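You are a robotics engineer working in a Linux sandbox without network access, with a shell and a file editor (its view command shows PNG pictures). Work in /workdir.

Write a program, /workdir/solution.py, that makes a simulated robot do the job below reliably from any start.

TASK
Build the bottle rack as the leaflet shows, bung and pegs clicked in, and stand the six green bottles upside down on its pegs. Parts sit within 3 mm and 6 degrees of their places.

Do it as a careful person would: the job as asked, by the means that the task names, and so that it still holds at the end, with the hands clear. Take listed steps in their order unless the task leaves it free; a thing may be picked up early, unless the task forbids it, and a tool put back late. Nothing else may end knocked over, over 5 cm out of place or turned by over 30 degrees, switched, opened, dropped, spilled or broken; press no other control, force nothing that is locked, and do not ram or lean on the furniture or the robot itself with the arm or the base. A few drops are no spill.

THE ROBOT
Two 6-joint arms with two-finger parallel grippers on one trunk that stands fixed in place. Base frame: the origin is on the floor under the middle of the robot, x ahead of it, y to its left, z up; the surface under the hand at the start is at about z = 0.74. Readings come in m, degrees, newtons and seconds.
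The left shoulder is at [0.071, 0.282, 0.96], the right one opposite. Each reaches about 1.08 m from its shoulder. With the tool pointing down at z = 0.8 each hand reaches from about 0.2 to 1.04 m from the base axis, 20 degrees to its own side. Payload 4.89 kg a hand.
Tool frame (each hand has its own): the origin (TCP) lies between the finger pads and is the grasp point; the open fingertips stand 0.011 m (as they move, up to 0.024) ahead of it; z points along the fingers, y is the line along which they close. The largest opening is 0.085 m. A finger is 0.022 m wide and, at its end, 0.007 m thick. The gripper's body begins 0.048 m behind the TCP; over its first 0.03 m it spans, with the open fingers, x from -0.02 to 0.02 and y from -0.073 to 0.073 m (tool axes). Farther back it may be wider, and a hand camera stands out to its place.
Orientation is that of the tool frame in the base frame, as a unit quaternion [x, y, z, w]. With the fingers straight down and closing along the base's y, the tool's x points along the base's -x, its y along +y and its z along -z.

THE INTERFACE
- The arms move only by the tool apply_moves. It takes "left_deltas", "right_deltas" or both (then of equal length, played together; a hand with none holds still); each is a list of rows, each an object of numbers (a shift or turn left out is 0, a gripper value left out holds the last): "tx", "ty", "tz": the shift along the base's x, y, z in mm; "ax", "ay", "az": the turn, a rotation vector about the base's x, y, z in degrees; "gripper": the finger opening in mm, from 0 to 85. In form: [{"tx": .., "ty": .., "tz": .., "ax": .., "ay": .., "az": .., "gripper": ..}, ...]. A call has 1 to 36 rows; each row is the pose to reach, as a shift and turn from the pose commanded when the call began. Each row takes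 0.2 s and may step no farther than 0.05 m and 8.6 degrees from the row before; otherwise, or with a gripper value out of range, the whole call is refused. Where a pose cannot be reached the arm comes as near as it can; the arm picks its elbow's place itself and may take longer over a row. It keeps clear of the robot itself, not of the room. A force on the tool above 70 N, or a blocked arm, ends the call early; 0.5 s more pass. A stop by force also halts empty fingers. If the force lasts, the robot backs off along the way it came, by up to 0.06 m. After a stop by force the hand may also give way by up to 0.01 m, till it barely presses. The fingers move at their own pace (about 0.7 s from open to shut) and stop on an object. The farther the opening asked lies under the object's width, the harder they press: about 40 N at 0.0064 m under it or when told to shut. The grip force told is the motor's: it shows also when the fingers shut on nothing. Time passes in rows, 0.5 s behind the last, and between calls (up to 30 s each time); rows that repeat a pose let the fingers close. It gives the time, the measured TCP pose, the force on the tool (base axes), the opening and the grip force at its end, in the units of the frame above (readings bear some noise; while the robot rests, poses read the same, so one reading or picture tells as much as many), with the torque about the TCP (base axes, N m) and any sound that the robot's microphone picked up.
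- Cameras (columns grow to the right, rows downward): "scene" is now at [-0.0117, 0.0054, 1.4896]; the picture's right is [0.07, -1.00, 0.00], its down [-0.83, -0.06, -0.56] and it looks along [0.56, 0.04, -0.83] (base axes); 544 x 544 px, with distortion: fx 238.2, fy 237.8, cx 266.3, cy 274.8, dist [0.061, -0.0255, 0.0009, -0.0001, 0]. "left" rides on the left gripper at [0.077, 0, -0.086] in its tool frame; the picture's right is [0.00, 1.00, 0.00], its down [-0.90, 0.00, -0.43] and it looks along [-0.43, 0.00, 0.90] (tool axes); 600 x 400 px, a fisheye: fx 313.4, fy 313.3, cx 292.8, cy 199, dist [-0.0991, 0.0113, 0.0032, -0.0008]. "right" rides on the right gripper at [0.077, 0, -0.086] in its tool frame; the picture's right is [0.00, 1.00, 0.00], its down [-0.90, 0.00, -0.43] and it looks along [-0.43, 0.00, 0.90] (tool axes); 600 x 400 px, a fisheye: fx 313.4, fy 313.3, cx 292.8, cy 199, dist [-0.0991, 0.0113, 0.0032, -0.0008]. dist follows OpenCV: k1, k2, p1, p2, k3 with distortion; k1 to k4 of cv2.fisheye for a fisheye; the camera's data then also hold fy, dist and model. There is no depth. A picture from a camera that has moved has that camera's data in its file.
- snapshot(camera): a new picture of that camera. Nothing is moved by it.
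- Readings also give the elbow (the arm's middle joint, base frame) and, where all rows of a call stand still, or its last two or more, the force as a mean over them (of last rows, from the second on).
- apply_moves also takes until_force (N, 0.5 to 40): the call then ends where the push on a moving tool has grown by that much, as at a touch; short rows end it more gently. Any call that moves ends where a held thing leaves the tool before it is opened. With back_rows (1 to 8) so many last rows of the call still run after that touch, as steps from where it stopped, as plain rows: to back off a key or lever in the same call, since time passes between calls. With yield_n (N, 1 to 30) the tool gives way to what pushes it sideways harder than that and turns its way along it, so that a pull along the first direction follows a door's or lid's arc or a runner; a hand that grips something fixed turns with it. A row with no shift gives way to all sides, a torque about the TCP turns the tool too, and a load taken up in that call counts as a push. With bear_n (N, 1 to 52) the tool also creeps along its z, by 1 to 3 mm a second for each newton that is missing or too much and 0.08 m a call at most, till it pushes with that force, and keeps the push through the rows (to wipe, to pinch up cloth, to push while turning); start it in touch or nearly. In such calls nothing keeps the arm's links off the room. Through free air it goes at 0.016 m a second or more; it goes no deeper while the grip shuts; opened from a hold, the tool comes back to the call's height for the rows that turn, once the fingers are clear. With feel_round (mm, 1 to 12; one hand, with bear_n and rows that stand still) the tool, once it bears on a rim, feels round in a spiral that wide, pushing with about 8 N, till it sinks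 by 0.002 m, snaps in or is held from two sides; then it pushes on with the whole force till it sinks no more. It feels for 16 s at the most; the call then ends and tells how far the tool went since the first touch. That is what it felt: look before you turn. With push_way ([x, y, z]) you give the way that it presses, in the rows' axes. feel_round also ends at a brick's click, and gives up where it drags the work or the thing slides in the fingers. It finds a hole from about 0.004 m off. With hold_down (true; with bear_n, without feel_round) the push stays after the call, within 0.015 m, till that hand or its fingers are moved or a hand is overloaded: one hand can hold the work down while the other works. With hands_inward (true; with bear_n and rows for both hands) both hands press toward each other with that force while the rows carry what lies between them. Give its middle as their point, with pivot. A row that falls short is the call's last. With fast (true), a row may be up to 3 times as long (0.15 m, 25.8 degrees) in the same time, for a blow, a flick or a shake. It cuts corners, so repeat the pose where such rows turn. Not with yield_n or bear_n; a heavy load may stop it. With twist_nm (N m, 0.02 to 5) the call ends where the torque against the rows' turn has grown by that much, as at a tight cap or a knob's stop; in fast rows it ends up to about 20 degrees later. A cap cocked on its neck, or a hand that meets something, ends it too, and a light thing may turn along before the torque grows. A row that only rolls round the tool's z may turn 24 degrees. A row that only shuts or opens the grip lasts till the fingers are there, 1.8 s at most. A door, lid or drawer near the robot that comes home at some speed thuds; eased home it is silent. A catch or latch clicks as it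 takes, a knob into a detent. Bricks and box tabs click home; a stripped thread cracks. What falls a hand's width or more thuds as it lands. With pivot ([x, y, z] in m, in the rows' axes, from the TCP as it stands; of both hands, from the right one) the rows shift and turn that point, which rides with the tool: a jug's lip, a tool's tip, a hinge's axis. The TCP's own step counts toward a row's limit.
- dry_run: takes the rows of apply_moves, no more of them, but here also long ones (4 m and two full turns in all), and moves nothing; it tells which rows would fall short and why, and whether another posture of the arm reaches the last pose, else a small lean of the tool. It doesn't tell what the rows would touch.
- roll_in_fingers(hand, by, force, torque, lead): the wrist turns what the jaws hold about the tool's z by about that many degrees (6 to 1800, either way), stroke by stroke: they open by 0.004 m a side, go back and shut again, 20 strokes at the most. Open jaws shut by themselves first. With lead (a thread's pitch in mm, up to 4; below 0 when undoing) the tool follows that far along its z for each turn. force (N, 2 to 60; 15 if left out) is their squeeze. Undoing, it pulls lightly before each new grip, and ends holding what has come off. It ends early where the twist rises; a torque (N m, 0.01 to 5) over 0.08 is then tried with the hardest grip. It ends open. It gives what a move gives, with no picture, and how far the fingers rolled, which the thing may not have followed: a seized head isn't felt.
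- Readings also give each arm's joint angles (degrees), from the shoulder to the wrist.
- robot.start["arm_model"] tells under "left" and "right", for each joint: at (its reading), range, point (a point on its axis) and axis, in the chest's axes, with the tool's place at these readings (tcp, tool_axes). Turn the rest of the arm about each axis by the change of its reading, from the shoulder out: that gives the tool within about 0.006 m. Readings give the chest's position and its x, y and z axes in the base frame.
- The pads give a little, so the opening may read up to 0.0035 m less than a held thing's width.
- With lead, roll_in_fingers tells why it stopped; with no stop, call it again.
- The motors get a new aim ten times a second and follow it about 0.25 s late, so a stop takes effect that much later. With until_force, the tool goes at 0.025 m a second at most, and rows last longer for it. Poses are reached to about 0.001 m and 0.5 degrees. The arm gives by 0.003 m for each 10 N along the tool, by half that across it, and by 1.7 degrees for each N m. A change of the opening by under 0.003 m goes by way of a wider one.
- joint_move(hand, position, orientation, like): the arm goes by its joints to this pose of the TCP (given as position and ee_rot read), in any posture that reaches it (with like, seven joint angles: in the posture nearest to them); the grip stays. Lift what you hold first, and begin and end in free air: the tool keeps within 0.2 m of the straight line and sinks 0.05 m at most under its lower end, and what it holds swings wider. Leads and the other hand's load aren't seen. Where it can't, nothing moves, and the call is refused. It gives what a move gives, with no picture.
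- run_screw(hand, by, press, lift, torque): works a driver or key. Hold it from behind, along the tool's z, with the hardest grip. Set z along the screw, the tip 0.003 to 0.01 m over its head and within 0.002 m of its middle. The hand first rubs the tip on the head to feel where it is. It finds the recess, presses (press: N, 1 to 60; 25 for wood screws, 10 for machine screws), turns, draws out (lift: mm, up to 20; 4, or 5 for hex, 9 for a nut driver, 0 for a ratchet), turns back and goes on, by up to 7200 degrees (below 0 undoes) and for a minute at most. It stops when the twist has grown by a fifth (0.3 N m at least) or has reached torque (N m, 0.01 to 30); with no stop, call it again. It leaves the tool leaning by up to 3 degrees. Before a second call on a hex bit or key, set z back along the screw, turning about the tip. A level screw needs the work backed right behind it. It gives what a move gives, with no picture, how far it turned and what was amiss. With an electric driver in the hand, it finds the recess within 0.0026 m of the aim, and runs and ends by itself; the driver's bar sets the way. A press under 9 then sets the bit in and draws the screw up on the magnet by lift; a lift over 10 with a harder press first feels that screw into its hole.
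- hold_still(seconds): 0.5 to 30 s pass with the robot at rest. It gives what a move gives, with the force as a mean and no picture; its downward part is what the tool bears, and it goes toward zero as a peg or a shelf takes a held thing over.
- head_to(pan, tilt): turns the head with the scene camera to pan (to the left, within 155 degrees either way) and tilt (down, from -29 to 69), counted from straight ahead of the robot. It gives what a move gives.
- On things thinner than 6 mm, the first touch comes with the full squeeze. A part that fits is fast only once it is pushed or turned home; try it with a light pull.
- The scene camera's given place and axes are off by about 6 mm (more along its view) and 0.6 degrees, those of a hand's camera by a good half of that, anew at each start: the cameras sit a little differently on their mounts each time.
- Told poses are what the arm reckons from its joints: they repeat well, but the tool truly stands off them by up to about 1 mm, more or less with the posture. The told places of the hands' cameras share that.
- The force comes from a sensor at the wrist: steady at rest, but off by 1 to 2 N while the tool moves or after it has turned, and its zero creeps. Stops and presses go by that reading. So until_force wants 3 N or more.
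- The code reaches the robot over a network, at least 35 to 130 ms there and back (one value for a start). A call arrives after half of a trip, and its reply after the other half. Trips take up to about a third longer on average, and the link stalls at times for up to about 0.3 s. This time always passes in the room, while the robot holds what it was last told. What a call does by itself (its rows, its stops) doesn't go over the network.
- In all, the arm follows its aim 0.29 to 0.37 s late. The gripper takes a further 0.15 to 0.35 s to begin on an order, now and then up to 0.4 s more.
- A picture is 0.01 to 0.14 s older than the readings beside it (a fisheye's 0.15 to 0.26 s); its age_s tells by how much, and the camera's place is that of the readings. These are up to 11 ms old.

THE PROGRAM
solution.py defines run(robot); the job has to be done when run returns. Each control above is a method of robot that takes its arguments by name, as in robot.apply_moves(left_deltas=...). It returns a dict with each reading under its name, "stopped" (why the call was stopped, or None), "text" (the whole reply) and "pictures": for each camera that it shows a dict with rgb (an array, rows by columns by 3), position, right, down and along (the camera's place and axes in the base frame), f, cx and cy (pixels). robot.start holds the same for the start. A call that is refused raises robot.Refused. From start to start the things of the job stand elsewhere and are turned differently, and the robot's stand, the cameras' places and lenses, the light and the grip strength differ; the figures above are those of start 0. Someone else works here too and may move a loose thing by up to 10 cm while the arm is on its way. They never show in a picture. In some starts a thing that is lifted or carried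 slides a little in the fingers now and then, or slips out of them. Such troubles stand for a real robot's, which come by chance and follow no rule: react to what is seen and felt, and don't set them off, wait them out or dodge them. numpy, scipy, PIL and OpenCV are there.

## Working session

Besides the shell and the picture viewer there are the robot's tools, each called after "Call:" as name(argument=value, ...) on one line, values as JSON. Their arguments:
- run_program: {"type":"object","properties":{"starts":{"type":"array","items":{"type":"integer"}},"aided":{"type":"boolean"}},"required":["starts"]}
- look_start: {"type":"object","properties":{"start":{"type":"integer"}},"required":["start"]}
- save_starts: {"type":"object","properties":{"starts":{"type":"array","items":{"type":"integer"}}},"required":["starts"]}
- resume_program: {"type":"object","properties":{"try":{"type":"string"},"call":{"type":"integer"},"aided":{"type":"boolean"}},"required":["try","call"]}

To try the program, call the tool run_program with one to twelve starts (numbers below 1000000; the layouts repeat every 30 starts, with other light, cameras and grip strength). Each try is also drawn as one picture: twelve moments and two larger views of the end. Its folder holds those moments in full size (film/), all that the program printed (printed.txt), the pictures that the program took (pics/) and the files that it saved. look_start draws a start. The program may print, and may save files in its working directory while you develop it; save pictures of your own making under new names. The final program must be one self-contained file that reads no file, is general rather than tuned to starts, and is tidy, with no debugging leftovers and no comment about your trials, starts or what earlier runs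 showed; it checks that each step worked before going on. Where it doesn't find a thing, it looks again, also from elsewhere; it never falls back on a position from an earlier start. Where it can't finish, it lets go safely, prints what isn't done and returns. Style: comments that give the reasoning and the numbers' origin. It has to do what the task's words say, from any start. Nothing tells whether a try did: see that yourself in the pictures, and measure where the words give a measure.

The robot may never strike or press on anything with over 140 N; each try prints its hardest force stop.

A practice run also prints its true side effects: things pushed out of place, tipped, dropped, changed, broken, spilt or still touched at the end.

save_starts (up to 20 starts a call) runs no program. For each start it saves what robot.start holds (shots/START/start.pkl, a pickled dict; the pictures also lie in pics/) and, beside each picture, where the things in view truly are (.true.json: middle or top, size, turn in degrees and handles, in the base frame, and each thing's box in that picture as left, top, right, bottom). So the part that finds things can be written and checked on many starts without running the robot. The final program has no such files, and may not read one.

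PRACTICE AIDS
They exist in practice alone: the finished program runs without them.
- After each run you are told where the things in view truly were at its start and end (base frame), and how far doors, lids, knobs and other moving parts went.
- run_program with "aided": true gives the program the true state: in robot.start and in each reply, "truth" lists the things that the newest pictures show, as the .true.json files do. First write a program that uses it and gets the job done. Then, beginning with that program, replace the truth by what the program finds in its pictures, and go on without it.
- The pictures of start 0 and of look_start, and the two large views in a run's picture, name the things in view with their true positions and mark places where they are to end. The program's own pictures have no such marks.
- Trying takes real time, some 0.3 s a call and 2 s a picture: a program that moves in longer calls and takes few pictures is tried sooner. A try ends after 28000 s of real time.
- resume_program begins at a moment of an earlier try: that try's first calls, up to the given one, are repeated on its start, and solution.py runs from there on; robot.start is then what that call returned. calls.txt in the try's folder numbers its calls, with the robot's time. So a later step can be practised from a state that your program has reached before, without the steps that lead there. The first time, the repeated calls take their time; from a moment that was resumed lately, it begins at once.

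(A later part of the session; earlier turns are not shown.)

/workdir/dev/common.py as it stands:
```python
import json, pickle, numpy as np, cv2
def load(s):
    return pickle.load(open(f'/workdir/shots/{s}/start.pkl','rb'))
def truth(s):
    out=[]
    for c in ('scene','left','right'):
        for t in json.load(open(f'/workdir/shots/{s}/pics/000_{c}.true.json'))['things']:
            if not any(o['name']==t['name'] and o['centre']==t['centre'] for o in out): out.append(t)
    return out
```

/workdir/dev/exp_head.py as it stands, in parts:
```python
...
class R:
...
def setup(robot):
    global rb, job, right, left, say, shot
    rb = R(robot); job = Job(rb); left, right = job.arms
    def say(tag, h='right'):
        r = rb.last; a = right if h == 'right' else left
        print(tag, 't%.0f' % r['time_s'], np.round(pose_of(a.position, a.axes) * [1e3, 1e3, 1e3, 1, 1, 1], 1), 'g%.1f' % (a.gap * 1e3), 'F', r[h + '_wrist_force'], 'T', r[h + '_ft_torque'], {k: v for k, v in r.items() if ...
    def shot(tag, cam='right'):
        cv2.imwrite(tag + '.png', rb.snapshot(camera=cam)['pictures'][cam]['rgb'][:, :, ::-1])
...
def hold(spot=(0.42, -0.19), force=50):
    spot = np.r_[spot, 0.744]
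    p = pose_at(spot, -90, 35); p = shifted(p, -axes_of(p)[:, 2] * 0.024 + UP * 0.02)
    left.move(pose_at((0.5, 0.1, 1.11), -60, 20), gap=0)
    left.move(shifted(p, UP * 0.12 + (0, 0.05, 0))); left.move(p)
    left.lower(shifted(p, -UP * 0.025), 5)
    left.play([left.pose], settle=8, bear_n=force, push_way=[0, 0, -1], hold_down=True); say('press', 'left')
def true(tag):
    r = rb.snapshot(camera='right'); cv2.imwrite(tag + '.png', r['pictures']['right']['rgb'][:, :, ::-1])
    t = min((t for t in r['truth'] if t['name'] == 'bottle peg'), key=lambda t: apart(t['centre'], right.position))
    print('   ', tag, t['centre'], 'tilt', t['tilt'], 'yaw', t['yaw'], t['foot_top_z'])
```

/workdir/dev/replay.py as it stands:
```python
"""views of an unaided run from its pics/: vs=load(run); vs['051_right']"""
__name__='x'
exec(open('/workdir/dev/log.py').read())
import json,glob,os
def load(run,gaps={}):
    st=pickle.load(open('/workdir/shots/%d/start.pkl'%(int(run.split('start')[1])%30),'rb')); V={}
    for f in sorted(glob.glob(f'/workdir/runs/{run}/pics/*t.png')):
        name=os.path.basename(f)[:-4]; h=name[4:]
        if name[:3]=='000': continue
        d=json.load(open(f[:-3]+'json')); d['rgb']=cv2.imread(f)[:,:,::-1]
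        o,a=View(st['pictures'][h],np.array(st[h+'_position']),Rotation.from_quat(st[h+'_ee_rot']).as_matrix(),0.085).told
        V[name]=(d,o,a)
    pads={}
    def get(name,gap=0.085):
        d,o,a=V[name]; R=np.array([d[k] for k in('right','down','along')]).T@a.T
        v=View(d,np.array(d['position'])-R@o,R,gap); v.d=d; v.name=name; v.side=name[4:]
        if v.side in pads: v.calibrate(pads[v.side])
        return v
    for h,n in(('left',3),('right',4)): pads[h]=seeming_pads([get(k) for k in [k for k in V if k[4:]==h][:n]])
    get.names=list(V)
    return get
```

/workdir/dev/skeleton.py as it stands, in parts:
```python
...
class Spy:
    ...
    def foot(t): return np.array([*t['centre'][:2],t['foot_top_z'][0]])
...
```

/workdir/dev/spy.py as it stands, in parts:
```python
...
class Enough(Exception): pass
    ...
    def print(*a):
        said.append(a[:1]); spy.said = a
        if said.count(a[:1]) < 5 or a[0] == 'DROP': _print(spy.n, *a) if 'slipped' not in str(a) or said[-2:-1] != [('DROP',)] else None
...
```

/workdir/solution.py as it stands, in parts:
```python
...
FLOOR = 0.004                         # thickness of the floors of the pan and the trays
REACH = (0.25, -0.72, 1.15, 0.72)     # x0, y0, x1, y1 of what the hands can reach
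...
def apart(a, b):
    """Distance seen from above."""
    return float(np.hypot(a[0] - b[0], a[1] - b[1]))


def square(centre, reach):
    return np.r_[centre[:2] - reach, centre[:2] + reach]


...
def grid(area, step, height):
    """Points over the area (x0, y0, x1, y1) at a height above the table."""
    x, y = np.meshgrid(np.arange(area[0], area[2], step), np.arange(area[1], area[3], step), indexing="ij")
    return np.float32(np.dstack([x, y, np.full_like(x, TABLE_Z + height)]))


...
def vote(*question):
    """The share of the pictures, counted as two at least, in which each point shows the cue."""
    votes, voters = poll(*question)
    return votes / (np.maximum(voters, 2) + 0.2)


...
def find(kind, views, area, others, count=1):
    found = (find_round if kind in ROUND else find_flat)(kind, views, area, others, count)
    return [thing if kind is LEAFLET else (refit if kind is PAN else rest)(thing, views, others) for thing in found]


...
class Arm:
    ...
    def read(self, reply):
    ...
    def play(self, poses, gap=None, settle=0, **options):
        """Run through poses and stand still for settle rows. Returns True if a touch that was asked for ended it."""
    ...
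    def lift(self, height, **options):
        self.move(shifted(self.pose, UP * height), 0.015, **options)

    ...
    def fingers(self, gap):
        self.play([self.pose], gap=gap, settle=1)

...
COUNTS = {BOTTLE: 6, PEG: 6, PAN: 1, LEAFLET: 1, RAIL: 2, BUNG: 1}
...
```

View /workdir/runs/055_start4/pics/000_right.png

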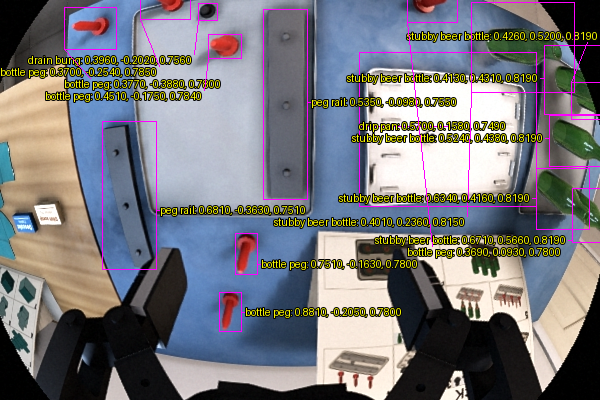

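```bash
cd /workdir && cat dev/mock.py dev/mk.sh; python - <<'E'
import json,glob
# which layouts have something that starts tilted
for s in range(30):
    seen={}
    for f in glob.glob(f'shots/{s}/pics/*.true.json'):
        d=json.load(open(f))
        for t in (d if isinstance(d,list) else d.get('things',d)):
            if t.get('tilt',0)>0: seen[(t['name'],tuple(t['centre']))]=(t['tilt'],t['foot_top_z'])
    if seen: print(s,seen)
E
```

```text
"""closed-loop stand-in for the robot: crude pictures and contact rules, to catch coding and planning errors"""
exec(open('/workdir/dev/lab.py').read())
import common,io,contextlib,traceback
G=globals(); REAL={k:G[k] for k in('fit','find','seeming_pads','trued_pads','View','vote')}
def radius_at(kind,h):
    P={BUNG:[(0,6.5),(6.9,6.5),(7,11),(10,11),(10.1,6),(24,6)],PEG:[(0,15),(12,15),(12.1,7.5),(66,7.5),(80,3)],BOTTLE:[(0,28),(85,28),(97,26),(106,22),(115,17),(123,14),(128,13),(150,13)]}[kind]
    return np.interp(h*1000,*zip(*P))/1000
class Mock:
    class Refused(Exception): pass
    def __init__(s,n,seed=0,slips=0,moves=0,render=True):
        s.rng=rng=np.random.default_rng(seed*100+n); s.start=common.load(n); s.render=render
        s.T=[true_thing(t) for t in common.truth(n)]; s.pan=s.T[0]
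        pegs=[t for t in s.T if t.kind is PEG]
        for t,k in zip(pegs,rng.permutation(6)): t.slot=STUDS[k%3]
        for dx in np.arange(0.2,0.4,0.01):
            leaf=Thing(LEAFLET,s.pan.foot+(dx,rng.uniform(-.09,.09),0),about('z',rng.uniform(-12,12)))
            if clearance(leaf.spheres(),spheres_of(s.T))>0.03: break
        s.T.append(leaf); s.leaf=leaf
        rail=[t for t in s.T if t.kind is RAIL][0]; B=np.array([t.foot for t in s.T if t.kind is BOTTLE and t.foot[2]>0.742])
        s.trays=[(rail.foot[0],rail.foot[1]-0.08),tuple((B.max(0)+B.min(0))[:2]/2)]
        s.table=(min(t.foot[0]-(0.17 if t.kind is RAIL else 0.11 if t.kind is PAN else 0.04) for t in s.T),min(t.foot[1] for t in s.T)-0.06,1.3,0.7)
        for t in s.T: t.on=None; t.latched=False
        for t in s.T[1:-1]: t.foot[2]=s.floor(t.foot,t)
        s.arm={h:Arm(s,h) for h in('left','right')}
        s.P={h:(a.position,a.axes) for h,a in s.arm.items()}; s.g={'left':.085,'right':.085}; s.held={}
        s.t=0; s.calls=0; s.pics=0; s.log=[]; s.heard=None; s.minroom=(1,)
        s.camerr={h:(rng.normal(0,0.002,3),Rotation.from_rotvec(rng.normal(0,0.2,3),degrees=True).as_matrix()) for h in s.P}
        s.slip_at=set(rng.integers(1,110,slips)); s.move_at=set(rng.integers(8,50,moves)); s.carries=0; s.rays={}
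    def say(s,*a): s.log.append(' '.join(map(str,(s.calls,)+a)))
    def floor(s,p,me=None):
        z=0.74
        if any(abs(p[0]-x)<0.16 and abs(p[1]-y)<0.128 for x,y in s.trays): z=0.744
        for t in s.T:
            l=(np.r_[p[:2],t.foot[2]]-t.foot)@t.axes
            if t is me or t.foot[2]>0.76: continue
            if t.kind is PAN and abs(l[0])<0.148 and abs(l[1])<0.1: z=max(z,0.744)
            if t.kind is RAIL and abs(l[0])<0.132 and abs(l[1])<0.023: z=max(z,t.foot[2]+0.014)
        return z
    def rep(s,text='',stopped=None):
        r=dict(stopped=stopped,text=text,time_s=s.t,pictures={})
        if s.heard: r['heard']=s.heard; s.heard=None
        for h,(p,R) in s.P.items(): r.update({h+'_position':list(p),h+'_ee_rot':Rotation.from_matrix(R).as_quat(),h+'_finger_gap':s.g[h],h+'_wrist_force':[0,0,0]})
        return r
    def hold_still(s,seconds): s.t+=seconds; s.calls+=1; return s.rep()
    def snapshot(s,camera):
        s.pics+=1; s.calls+=1
        if s.pics in s.move_at: s.meddle(camera)
        r=s.rep(); p,R=s.P[camera]; d=dict(s.start['pictures'][camera])
        A=np.array([[0,1,0],[-0.903,0,-0.4298],[-0.4298,0,0.903]]).T
        d.update(position=p+R@CAMERA_AT,right=R@A[:,0],down=R@A[:,1],along=R@A[:,2]); r['pictures']={camera:d}
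        if not s.render: return r
        v=REAL['View'].__new__(REAL['View']); e,E=s.camerr[camera]; v.origin=p+R@(CAMERA_AT+e); v.axes=R@E@A
        v.focal=np.array([d['f'],d['fy']])*2; v.centre=np.array([d['cx'],d['cy']])*2+.5; v.distortion=np.r_[np.array(d['dist'])[::-1],1.0]
        if camera not in s.rays:
            u=(np.dstack(np.meshgrid(np.arange(600),np.arange(400)))-[d['cx'],d['cy']])/[d['f'],d['fy']]; rd=np.linalg.norm(u,axis=2)+1e-9
            th=np.linspace(0,1.5,200); a=np.interp(rd,th*np.polyval(v.distortion,th**2),th); s.rays[camera]=np.float32(np.dstack([u*(np.sin(a)/rd)[...,None],np.cos(a)]))
        w=s.rays[camera]@np.float32(v.axes.T); k=(0.74-v.origin[2])/np.minimum(w[...,2],-1e-3); X,Y=v.origin[0]+k*w[...,0],v.origin[1]+k*w[...,1]
        im=np.full((400,600,3),(110,100,90),np.uint8); a=s.table; im[(X>a[0])&(Y>a[1])&(X<a[2])&(Y<a[3])]=(70,100,140)
        for x,y in s.trays: im[(abs(X-x)<0.16)&(abs(Y-y)<0.128)]=(150,150,152)
        im=cv2.resize(im,None,fx=2,fy=2)
        C={PAN:(225,220,212),DRAIN:(20,20,20),RAIL:(85,85,92),BUNG:(22,22,24),PEG:(170,40,30),BOTTLE:(60,105,45),LEAFLET:(215,210,200)}
        def paint(piece,c): cv2.fillPoly(im,[np.int32(v.project(v.rim(piece)[0])*16)],c,shift=4)
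        for t in sorted(s.T+[drain_of(s.pan)],key=lambda t:({PAN:0,DRAIN:1,LEAFLET:2,RAIL:3 if t.foot[2]<0.77 else 5}.get(t.kind,4),-np.linalg.norm(t.middle-v.origin))):
            if unit(t.middle-v.origin)@v.axes[:,2]>0.25:
                for i,q in enumerate(t.kind.pieces): paint(t.at(q),(45,45,50) if t.kind is RAIL and i else C[t.kind])
        for q in hand_pieces(s.g[camera])[2:]: paint(p+(q*[.9,.95,1]-[0,0,.004])@R.T,(12,12,12))
        for q in PADS.pieces: paint(p+(q+[0,np.sign(q[0,1])*(s.g[camera]/2-0.0425),fingertip(s.g[camera])-fingertip(0.085)])@R.T,(25,25,25))
        im=cv2.GaussianBlur(np.float32(cv2.resize(im,(600,400),interpolation=cv2.INTER_AREA)),(0,0),0.7)
        d['rgb']=np.uint8(np.clip(im+s.rng.normal(0,2,im.shape),0,255)); s.lastpic=d['rgb']; return r
    def scatter(s,t,centre,reach,make):
        for i in range(300):
            xy=centre[:2]+s.rng.uniform(-1,1,2)*(reach+i*0.0005); n=make(xy); a=s.table
            if a[0]+.03<xy[0] and a[1]+.03<xy[1]<a[3] and np.hypot(*xy)<1.05 and clearance(n.spheres(),spheres_of(o for o in s.T if o is not t and not(t.kind is PAN and o.on)))>0.002: return s.carry(t,n)
    def carry(s,t,n):
        riders=[(o,o.relative_to(t.foot,t.axes)) for o in s.T if o.on is t]; t.become(n)
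        for o,l in riders: s.carry(o,l.carried(t.foot,t.axes))
    def meddle(s,h):
        t=min((t for t in s.T[:-1] if not t.on and t not in [x for x,_ in s.held.values()]),key=lambda t:apart(t.foot,s.P[h][0])); f=t.foot
        s.scatter(t,t.foot,0.07,lambda xy:Thing(t.kind,np.r_[xy,0.74 if t.kind is PAN else t.foot[2]-s.floor(t.foot,t)+s.floor(xy,t)],t.axes)); s.say('EVENT moved',t.kind.name,(t.foot-f).round(3))
    def topple(s,t,reach):
        tilt={BOTTLE:90,PEG:98,BUNG:s.rng.choice([57,110]),RAIL:0}[t.kind]; roll=s.rng.choice([0,180,180,90,-90,160]) if t.kind is RAIL else 0
        def make(xy):
            A=about('ZY',[t.yaw+s.rng.normal(0,5) if t.kind is RAIL else s.rng.uniform(0,360),tilt])@about('x',roll); n=Thing(t.kind,np.r_[xy,1]-A[:,2]*t.kind.height/2,A)
            n.foot[2]+=max(s.floor(n.along(k*t.kind.height),t) for k in(0,.3,.6,1))-n.lowest; return n
        s.scatter(t,t.middle,reach,make)
    def support(s,t):
        """(height at which the lowest point lands, what it is seated on, seated pose)"""
        if t.kind is BUNG and t.tilt<10:
            d=apart(t.foot,s.pan.at(BUNG_SEAT))
            if d<0.002: return 0.745,s.pan,Thing(BUNG,s.pan.at(BUNG_SEAT))
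            if d<0.015: return 0.752,None,None
        if t.kind is RAIL and t.tilt<20:
            for o in RAIL_SEATS:
                w=Thing(RAIL,s.pan.at(o),s.pan.axes@about('z',180*(abs(wrap(t.yaw-s.pan.yaw))>90))); d=max(apart(t.at((x,0,0)),w.at((x,0,0))) for x in(.13,-.13))
                if d<0.004: return 0.744,s.pan,w
                if d<0.03: return 0.752,None,None
        if t.kind is PEG and t.tilt<10:
            for r in s.T:
                for x in STUDS if r.kind is RAIL else ():
                    d=apart(t.foot,r.at((x,0,0))); t.fits=x==t.slot
                    if d<0.002: return r.foot[2]+0.014,r,Thing(PEG,r.at((x,0,0.014)))
                    if d<0.018: return r.foot[2]+0.023,None,None
        if t.kind is BOTTLE and t.tilt>170:
            for p in s.T:
                d=apart(t.along(0.15),p.foot)
                if p.kind is PEG and p.tilt<5 and d<0.005: return p.foot[2]+0.013,p,Thing(BOTTLE,p.along(0.163),about('x',180))
                if p.kind is PEG and p.tilt<5 and d<0.016: return p.foot[2]+0.08,None,None
        return s.floor(t.middle,t),None,None
    def setpose(s,h,p,R):
        s.P[h]=(p,R)
        if h in s.held: t,l=s.held[h]; t.become(l.carried(p,R))
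    def let_go(s,h,slip=False):
        t,_=s.held.pop(h)
        if any(t is x for x,_ in s.held.values()): return
        z,on,w=s.support(t); drop=t.lowest-z
        if on and t.kind in(RAIL,BOTTLE): t.become(w); t.on=on
        elif t.latched: pass
        elif (t.tilt<(60 if t.kind is RAIL else 20) or t.tilt>175) and (drop<0.008 or (slip and drop<0.06 and s.rng.random()<0.3)):
            t.axes=about('z',t.yaw) if t.tilt<90 else about('z',t.yaw)@about('x',180); t.foot=t.foot+UP*(z-t.lowest)
        elif not slip and 80<t.tilt<105 and drop<0.008 and t.kind is not BUNG: t.foot=t.foot+UP*(z-t.lowest)
        elif not slip and t.kind is BUNG: c=t.middle; t.axes=about('ZY',[heading_of(t.axes[:,2]),57 if t.tilt<75 else 108]); t.become(t.put_on(np.r_[c[:2],z]))
        else: s.topple(t,0.06 if slip else 0.01)
        if not t.on: s.say('EVENT slip' if slip else 'let go',t.kind.name,'drop %.3f'%drop,'->',t.middle.round(3),'tilt',round(t.tilt),'yaw',round(t.yaw))
    def fingers(s,h,g):
        p,R=s.P[h]
        if h in s.held and g>s.g[h]: s.let_go(h)
        if g>=s.g[h] or h in s.held: s.g[h]=max(g,s.g[h]); return
        best=(g,None)
        for t in s.T[1:-1]:
            l=t.relative_to(p,R)
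            o=-l.axes[:,0]*l.foot[0]/l.axes[0,0] if t.kind is RAIL and abs(l.foot[0])<0.1*abs(l.axes[0,0]) else 0
            if t.kind is RAIL: H=np.array([0.001,0.005,0.01,0.013]); W=H*0+(0.046 if abs(l.axes[1,1])>.7 else 0.014); o=o-(W[0]<.02)*UP*0.015
            else: H=np.arange(0,t.kind.height,0.001); W=2*radius_at(t.kind,H)
            Q=l.foot+o+H[:,None]*l.axes[:,2]; ok=(abs(Q[:,0])<(0.1 if t.kind is RAIL else 0.013))&(Q[:,2]<fingertip(W)+0.002)&(Q[:,2]>fingertip(W)-0.0375)&(abs(Q[:,1])<s.g[h]/2)
            if ok.any() and W[ok].max()>best[0]: best=(W[ok].max(),t,l,Q[ok][:,1].mean())
        s.g[h]=best[0]
        if best[1]:
            _,t,l,y=best; l.foot[1]-=y; s.held[h]=(t,l)
            if t.on: s.say('BAD took a seated',t.kind.name)
            t.on=None
            if abs(y)>0.003: s.say('off-centre grasp',t.kind.name,round(y*1000,1))
    def check(s,h,p0,R0):
        p,R=s.P[h]; a=s.arm[h]; pose=pose_of(p,R@about('x',1e-3)); spare,ok,_=a.posture(pose)
        if spare<0 or not ok: s.say('BAD posture',h,pose.round(2),round(spare,3),ok)
        body=a.spheres(pose,s.g[h]); mine=[t for t,_ in s.held.values()]; o='left' if h=='right' else 'right'
        if np.abs(a.posture(pose)[2]-a.posture(pose_of(p0,R0@about('x',1e-3)))[2]).max()>0.11: s.say('BAD jump',h,pose.round(2))
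        for t in s.T:
            if t in mine or t.kind is PAN: continue
            l=t.relative_to(p,R); between=min(np.linalg.norm(l.along(k)[:2]) for k in np.linspace(0,t.kind.height,16))<0.06 and abs(l.middle[1])<0.008
            c=clearance(body,t.spheres())+0.008*between
            if c<s.minroom[0] and not between: s.minroom=(round(c,4),t.kind.name,s.calls)
            if c<-0.001: s.say('BAD hit',h,t.kind.name,round(c,3),pose.round(2))
            if h in s.held and t.kind is not RAIL:
                m=s.held[h][0]; c=clearance(m.spheres(),t.spheres())
                if c<-0.002 and not(m.kind is BOTTLE and t.kind is PEG and apart(m.middle,t.foot)<0.01): s.say('BAD load hit',m.kind.name,t.kind.name,round(c,3))
        low=min((p+q@R.T)[:,2].min() for q in hand_pieces(s.g[h])[:2])-s.floor(p,*([s.held[h][0]] if h in s.held else [min(s.T[1:],key=lambda t:apart(t.foot,p))]))
        if clearance(body,s.arm[o].spheres(pose_of(s.P[o][0],s.P[o][1]@about('x',1e-3)),s.g[o]))<(0.01 if abs(pose[5])>80 else 0.03): s.say('BAD arms close',h,pose.round(2),s.P[o][0].round(2))
        return low
    def apply_moves(s,left_deltas=None,right_deltas=None,until_force=None,bear_n=None,**kw):
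        s.calls+=1; h,rows=('left',left_deltas) if left_deltas else ('right',right_deltas)
        assert len(rows)<=36; s.t+=0.2*len(rows)+0.7; p0,R0=s.P[h]; slip=None
        if h in s.held and len(s.held)==1 and len(rows)>3 and not bear_n and not s.held[h][0].latched:
            s.carries+=1
            if s.carries in s.slip_at: slip=s.rng.integers(len(rows))
            elif s.slip_at and s.rng.random()<0.05 and not until_force and abs(R0[2,1])<0.3:
                t,l=s.held[h]; n=Thing(t.kind,t.foot-UP*s.rng.uniform(.002,.005),t.axes).turned(Rotation.from_rotvec(R0[:,1]*s.rng.normal(0,1.5),degrees=True).as_matrix(),p0); s.held[h]=(t,n.relative_to(p0,R0))
        for i,r in enumerate(rows):
            p=p0+np.array([r[k] for k in('tx','ty','tz')])/1000; R=Rotation.from_rotvec([r.get(k,0) for k in('ax','ay','az')],degrees=True).as_matrix()@R0
            was=s.P[h]; assert np.linalg.norm(p-was[0])<=0.05 and angle_between(R,was[1])<=8.6,(p-was[0],angle_between(R,was[1]))
            s.setpose(h,p,R)
            if 'gripper' in r: s.fingers(h,r['gripper']/1000)
            sunk=-s.check(h,*was) if not(np.allclose(p,was[0]) and np.allclose(R,was[1])) else 0
            if h in s.held and not s.held[h][0].latched: sunk=max(sunk,s.support(s.held[h][0])[0]-s.held[h][0].lowest)
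            if sunk>0.0005 and until_force: s.setpose(h,p+UP*sunk,R); return s.rep(stopped='stopped as was asked')
            if sunk>0.002 and p[2]<was[0][2]-1e-5: s.say('BAD rammed',h,round(sunk,3))
            if i==slip: s.let_go(h,True); s.g[h]=0; return s.rep(stopped='the held thing left the tool')
        if bear_n:
            t=s.held[h][0]; z,on,w=s.support(t); s.setpose(h,p+UP*(z-t.lowest),R)
            if on and (t.kind is BUNG or t.fits): s.heard='snap'; t.latched=True; t.on=on; s.held[h]=(t,w.relative_to(*s.P[h])); t.become(w)
            if not on: s.say('press missed')
        return s.rep()
def blind(m):
    """replace the vision by the truth plus noise"""
    class V:
        def __init__(s,pic,tcp,axes,gap): s.tool=tcp,axes
        def calibrate(s,p): pass
        def lacks(s,t,o): return not any(x.kind is t.kind and apart(x.middle,t.middle)<0.02 for x in m.T)
    def noisy(t,like=None):
        A=t.axes if t.kind not in ROUND else axes_along(t.axes[:,2])
        if like is not None and t.kind in ROUND: A=Rotation.align_vectors([t.axes[:,2]],[like.axes[:,2]])[0].as_matrix()@like.axes
        elif like is not None and abs(wrap(like.yaw-t.yaw))>90: A=A@about('z',180)
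        n=Thing(t.kind,t.foot+np.r_[m.rng.normal(0,0.0003,2),0],A); n.match,n.seen=0.95,2; return n
    def fit(g,views,*a,**k):
        for t in m.T+[drain_of(m.pan)]:
            if t.kind is g.kind and np.linalg.norm(t.middle-g.middle)<0.012 and t.axes[:,2]@g.axes[:,2]>0.98: return noisy(t,g)
        n=Thing(g.kind,g.foot,g.axes); n.seen=2; return n
    def find(kind,views,area,others,count=1):
        return [noisy(t) for t in m.T if t.kind is kind and all(area[:2]<t.middle[:2]) and all(t.middle[:2]<area[2:]) and not any(o.kind is kind and apart(o.middle,t.middle)<0.015 for o in others)][:count]
    def pads(v): n=Thing(PADS,np.zeros(3)); n.match=1; return n
    def vote(views,cue,P,things):
        a=m.table; X,Y=P[...,0],P[...,1]; ok=(X>a[0])&(Y>a[1])&(X<a[2])&(Y<a[3])&(np.hypot(X-m.pan.foot[0],Y-m.pan.foot[1])>0.15)
        for x,y in m.trays: ok&=~((abs(X-x)<0.16)&(abs(Y-y)<0.128))
        return ok*1.
    G.update(vote=vote,fit=fit,find=find,seeming_pads=pads,View=V,trued_pads=lambda p,*a:p)
def trial(n,seed=0,slips=0,moves=0,render=False,verbose=True):
    m=Mock(n,seed,slips,moves,render); G.update(REAL)
    if not render: blind(m)
    G['print_']=print; G['print']=lambda *a: m.say('>>',*a); t0=time.time()
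    try: run(m)
    except Exception: m.say('CRASH',traceback.format_exc())
    finally: del G['print']
    ok=all(t.on for t in m.T[1:-1]); bad=sum('BAD' in l for l in m.log)
    print(n,seed,'OK ' if ok else 'FAIL','bad',bad,'time %.0f calls %d pics %d cpu %.0f'%(m.t,m.calls,m.pics,time.time()-t0),'minroom',*m.minroom,flush=True)
    if verbose or bad or not ok:
        last=None
        for l in m.log[:-1 if ok else None]:
            if l.split()[:4]!=last: print('     ',l)
            last=l.split()[:4]
    return m
if __name__=='__main__':
    import warnings; warnings.filterwarnings('ignore')
    a=dict(starts='range(30)',seed='0',slips='0',moves='0',render='0',verbose='1'); a.update(x.split('=') for x in sys.argv[1:]); a={k:eval(v) for k,v in a.items()}
    for n in a.pop('starts'): trial(n,**a)
cd /workdir; (OMP_NUM_THREADS=1 timeout 560 python dev/mock.py "starts=range(0,30,2)" "$@" > /tmp/m0.txt 2>&1 & OMP_NUM_THREADS=1 timeout 560 python dev/mock.py "starts=range(1,30,2)" "$@" > /tmp/m1.txt 2>&1; wait); cat /tmp/m0.txt /tmp/m1.txt > /tmp/m2.txt
echo OK $(grep -c "OK  bad 0" /tmp/m2.txt); awk '/ bad /{p=($0!~/OK  bad 0/);k=0} p&&k++<12' /tmp/m2.txt | cut -c1-130 | grep -v "slipped out\|Not done" | head -70
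4 {('bottle peg', (0.37, -0.254, 0.785)): (3, [0.744, 0.826])}
```

```bash
cd /workdir && cat > dev/exp.py <<'E'
def run(robot):
    setup(robot)
    right.lift(-0.008)
    right.fingers(0); say('grip')
    hold((0.43, -0.19), 32)
    z0 = right.position[2]
    try:
        for k in range(36):
            right.play([right.pose], settle=35, bear_n=16, push_way=[0, 0, 1]); say('pull'); print('      left', rb.last['left_wrist_force'], rb.last['left_position'])
            if k % 3 == 2: true('b%d' % k)
            if right.position[2] > z0 + 0.04: break
    except Setback as e:
        print(e); say('end')
    true('c')
    left.lift(0.05); say('left up', 'left'); say('right')
    true('d')
E
cat /tmp/solution_v10.py dev/exp_head.py dev/exp.py > solution.py
```

```text
(no output)
```

Call:
resume_program(try="026_start124", call=121, aided=true)

```text
start 124: the program ran to its end; ended at 359 s after 27 calls; force stops 0; side effects: drier peg1 is still touched; picture: runs/056_start124/film.png
truly, at the start (base frame, m): drip pan middle [0.57, 0.158, 0.749], turned -86.0 degrees; peg rail middle [0.535, -0.098, 0.755], turned 0.0 degrees; peg rail middle [0.681, -0.363, 0.751], turned 0.0 degrees; stubby beer bottle middle [0.426, 0.52, 0.819], turned -92.0 degrees; stubby beer bottle middle [0.413, 0.431, 0.819], turned -102.0 degrees; stubby beer bottle middle [0.524, 0.438, 0.819], turned -151.0 degrees; stubby beer bottle middle [0.401, 0.236, 0.815], turned 142.0 degrees; stubby beer bottle middle [0.671, 0.566, 0.819], turned 104.0 degrees; stubby beer bottle middle [0.634, 0.416, 0.819], turned -65.0 degrees; drain bung middle [0.396, -0.202, 0.756], turned -176.0 degrees; bottle peg middle [0.37, -0.254, 0.785], turned -135.0 degrees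; bottle peg middle [0.377, -0.388, 0.78], turned 2.0 degrees; bottle peg middle [0.369, 0.093, 0.78], turned 51.0 degrees; bottle peg middle [0.451, -0.175, 0.784], turned 87.0 degrees; bottle peg middle [0.751, -0.163, 0.78], turned -162.0 degrees; bottle peg middle [0.881, -0.205, 0.78], turned 14.0 degrees
truly, at the end (base frame, m): drip pan middle [0.571, 0.158, 0.749], turned -86.0 degrees; peg rail middle [0.623, 0.162, 0.755], turned 95.0 degrees; peg rail middle [0.519, 0.154, 0.755], turned 94.0 degrees; stubby beer bottle middle [0.426, 0.52, 0.819], turned -92.0 degrees; stubby beer bottle middle [0.413, 0.431, 0.819], turned -102.0 degrees; stubby beer bottle middle [0.524, 0.438, 0.819], turned -151.0 degrees; stubby beer bottle middle [0.401, 0.236, 0.815], turned 142.0 degrees; stubby beer bottle middle [0.671, 0.566, 0.819], turned 104.0 degrees; stubby beer bottle middle [0.634, 0.416, 0.819], turned -65.0 degrees; drain bung middle [0.574, 0.112, 0.757], turned 169.0 degrees; bottle peg middle [0.369, -0.254, 0.867], turned -131.0 degrees; bottle peg middle [0.377, -0.388, 0.78], turned 2.0 degrees; bottle peg middle [0.615, 0.253, 0.798], turned 47.0 degrees; bottle peg middle [0.631, 0.069, 0.799], turned 82.0 degrees; bottle peg middle [0.623, 0.162, 0.798], turned -147.0 degrees; bottle peg middle [0.881, -0.205, 0.78], turned 14.0 degrees
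1, -1.86, -15.9]}  
      left [-5.2, 1.6, 32.7] [0.4308, -0.1764, 0.7696]
    b2 [0.37, -0.255, 0.786] tilt 3 yaw -135.0 [0.745, 0.828]
pull t294 [ 372.9 -256.2  794.1  -29.7   24.8    0.2] g14.7 F [2.4, 0.7, -15.5] T [0.04, -0.51, -0.11] {'right_mean force': [2.51, 0.21, -15.97]}  
      left [-5.5, 1.6, 32.9] [0.4308, -0.1764, 0.7696]
pull t302 [ 372.8 -256.3  794.6  -29.6   24.8    0.3] g14.7 F [2.1, 1.8, -15.3] T [0.03, -0.57, -0.09] {'right_mean force': [2.16, 1.38, -15.86]}  
      left [-5.3, 0.9, 32.6] [0.4308, -0.1764, 0.7696]
pull t310 [ 372.6 -256.3  795.3  -30.2   24.8    0.4] g14.7 F [2.5, 1.7, -15.3] T [0.01, -0.51, -0.01] {'right_mean force': [2.39, 1.32, -15.89]}  
      left [-4.6, 0.9, 32.9] [0.4308, -0.1764, 0.7696]
    b5 [0.37, -0.255, 0.788] tilt 4 yaw -135.0 [0.746, 0.829]
pull t318 [ 372.6 -256.4  795.6  -29.9   25.1    0.1] g14.7 F [2.0, 1.8, -14.7] T [0.11, -0.56, -0.14] {'right_mean force': [1.15, 1.59, -15.8]}  
      left [-4.2, 0.8, 32.5] [0.431, -0.1766, 0.7696]
pull t325 [ 372.7 -256.4  796.9  -29.8   25.2    0.1] g14.7 F [-1.1, 1.7, -10.8] T [0.0, 0.22, -0.38] {'right_mean force': [1.24, 1.27, -15.98]}  
      left [-5.1, -2.8, 31.2] [0.4309, -0.1769, 0.7696]
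pull t333 [ 371.9 -256.   800.8  -30.2   24.9    0.5] g14.7 F [1.5, -0.2, -12.3] T [-0.02, -0.52, -0.19] {'right_mean force': [0.5, -1.57, -15.09]}  
      left [-6.2, -0.3, 34.0] [0.4311, -0.1767, 0.7696]
    b8 [0.367, -0.253, 0.789] tilt 5 yaw -136.0 [0.748, 0.831]
pull t341 [ 372.5 -256.5  806.7  -29.8   25.    -0. ] g14.4 F [-2.1, 1.2, -14.3] T [-0.01, -0.53, -0.17] {'right_mean force': [-0.01, 0.82, -15.03]}  
      left [-0.8, -1.2, 30.7] [0.4317, -0.1775, 0.7698]
pull t349 [ 372.1 -256.6  812.3  -30.1   24.4    0.2] g14.7 F [-2.7, 1.1, -14.1] T [0.1, -0.5, -0.21] {'right_mean force': [-1.51, 0.58, -14.88]}  
      left [-2.7, 2.0, 33.3] [0.4318, -0.1776, 0.7698]
pull t357 [ 372.  -256.3  890.3  -29.5   24.5   -0.2] g14.7 F [-0.6, 0.3, -0.3] T [-0.04, -0.09, 0.0] {'right_mean force': [-1.31, 0.69, -8.11]}  
      left [-1.0, -1.7, 31.3] [0.4314, -0.178, 0.7698]
    b11 [0.369, -0.254, 0.867] tilt 5 yaw -131.0 [0.826, 0.909]
    c [0.369, -0.254, 0.867] tilt 5 yaw -131.0 [0.826, 0.909]
left up t358 [ 429.9 -176.   804.7  -89.7   34.1   -0.2] g0.0 F [-0.6, -0.3, -0.9] T [-0.02, -0.05, 0.04] {}  
right t358 [ 372.  -256.3  890.3  -29.5   24.5   -0.2] g14.7 F [-0.2, 0.1, 0.1] T [-0.02, 0.01, -0.01] {}  
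    d [0.369, -0.254, 0.867] tilt 5 yaw -131.0 [0.826, 0.909]
```

```bash
cd /workdir && cp /tmp/solution_v10.py solution.py
ls -d runs/*_start{4,34,64,94,124,154,184} 2>/dev/null | tr '\n' ' '; cat > /tmp/tray.py <<'E'
exec(open('/workdir/dev/replay.py').read())
ims=[]
for run in ['026_start124','041_start154','043_start184','039_start34','039_start4','018_start4']:
    try: get=load(run)
    except Exception as e: print(run,e); continue
    views=[get(k) for k in get.names[:7]]
    things=[]
    for kind,count in COUNTS.items():
        things+=find(kind,views,np.array(REACH),things,count)
    peg=min(things,key=lambda t:apart(t.foot,(0.37,-0.254))); print(run,peg.foot.round(4),peg.tilt)
    points=grid(square(peg.foot,0.205),0.01,FLOOR)
    v=vote(views,'blue',points,things)
    areas=ndimage.label(v<0.4)[0]
    room=ndimage.distance_transform_edt(areas==areas[20,20],0.01)
    im=np.dstack([v*255,(room>0.03)*255,(areas==areas[20,20])*150]).astype(np.uint8); im[20,20]=255
    ims.append(cv2.resize(im[::-1,::-1],None,fx=8,fy=8,interpolation=cv2.INTER_NEAREST))
while len(ims)%3: ims.append(ims[0]*0)
cv2.imwrite('/workdir/view/v.png',np.vstack([np.hstack(ims[i:i+3]) for i in range(0,len(ims),3)]))
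E
OMP_NUM_THREADS=1 python /tmp/tray.py
```

```text
runs/017_start4 runs/018_start4 runs/026_start124 runs/027_start124 runs/028_start124 runs/029_start124 runs/030_start124 runs/031_start124 runs/032_start124 runs/033_start124 runs/034_start124 runs/039_start34 runs/039_start4 runs/041_start154 runs/043_start184 runs/047_start124 runs/048_start124 runs/049_start124 runs/050_start124 runs/051_start124 runs/052_start124 runs/053_start124 runs/054_start124 runs/055_start4 runs/056_start124 026_start124 [ 0.37 -0.25  0.74] 0.0
041_start154 [ 0.37 -0.25  0.74] 0.0
043_start184 [ 0.37 -0.25  0.74] 0.0
039_start34 [ 0.37 -0.25  0.74] 0.0
039_start4 [ 0.37 -0.26  0.74] 0.0
018_start4 [ 0.37 -0.26  0.74] 0.0
```

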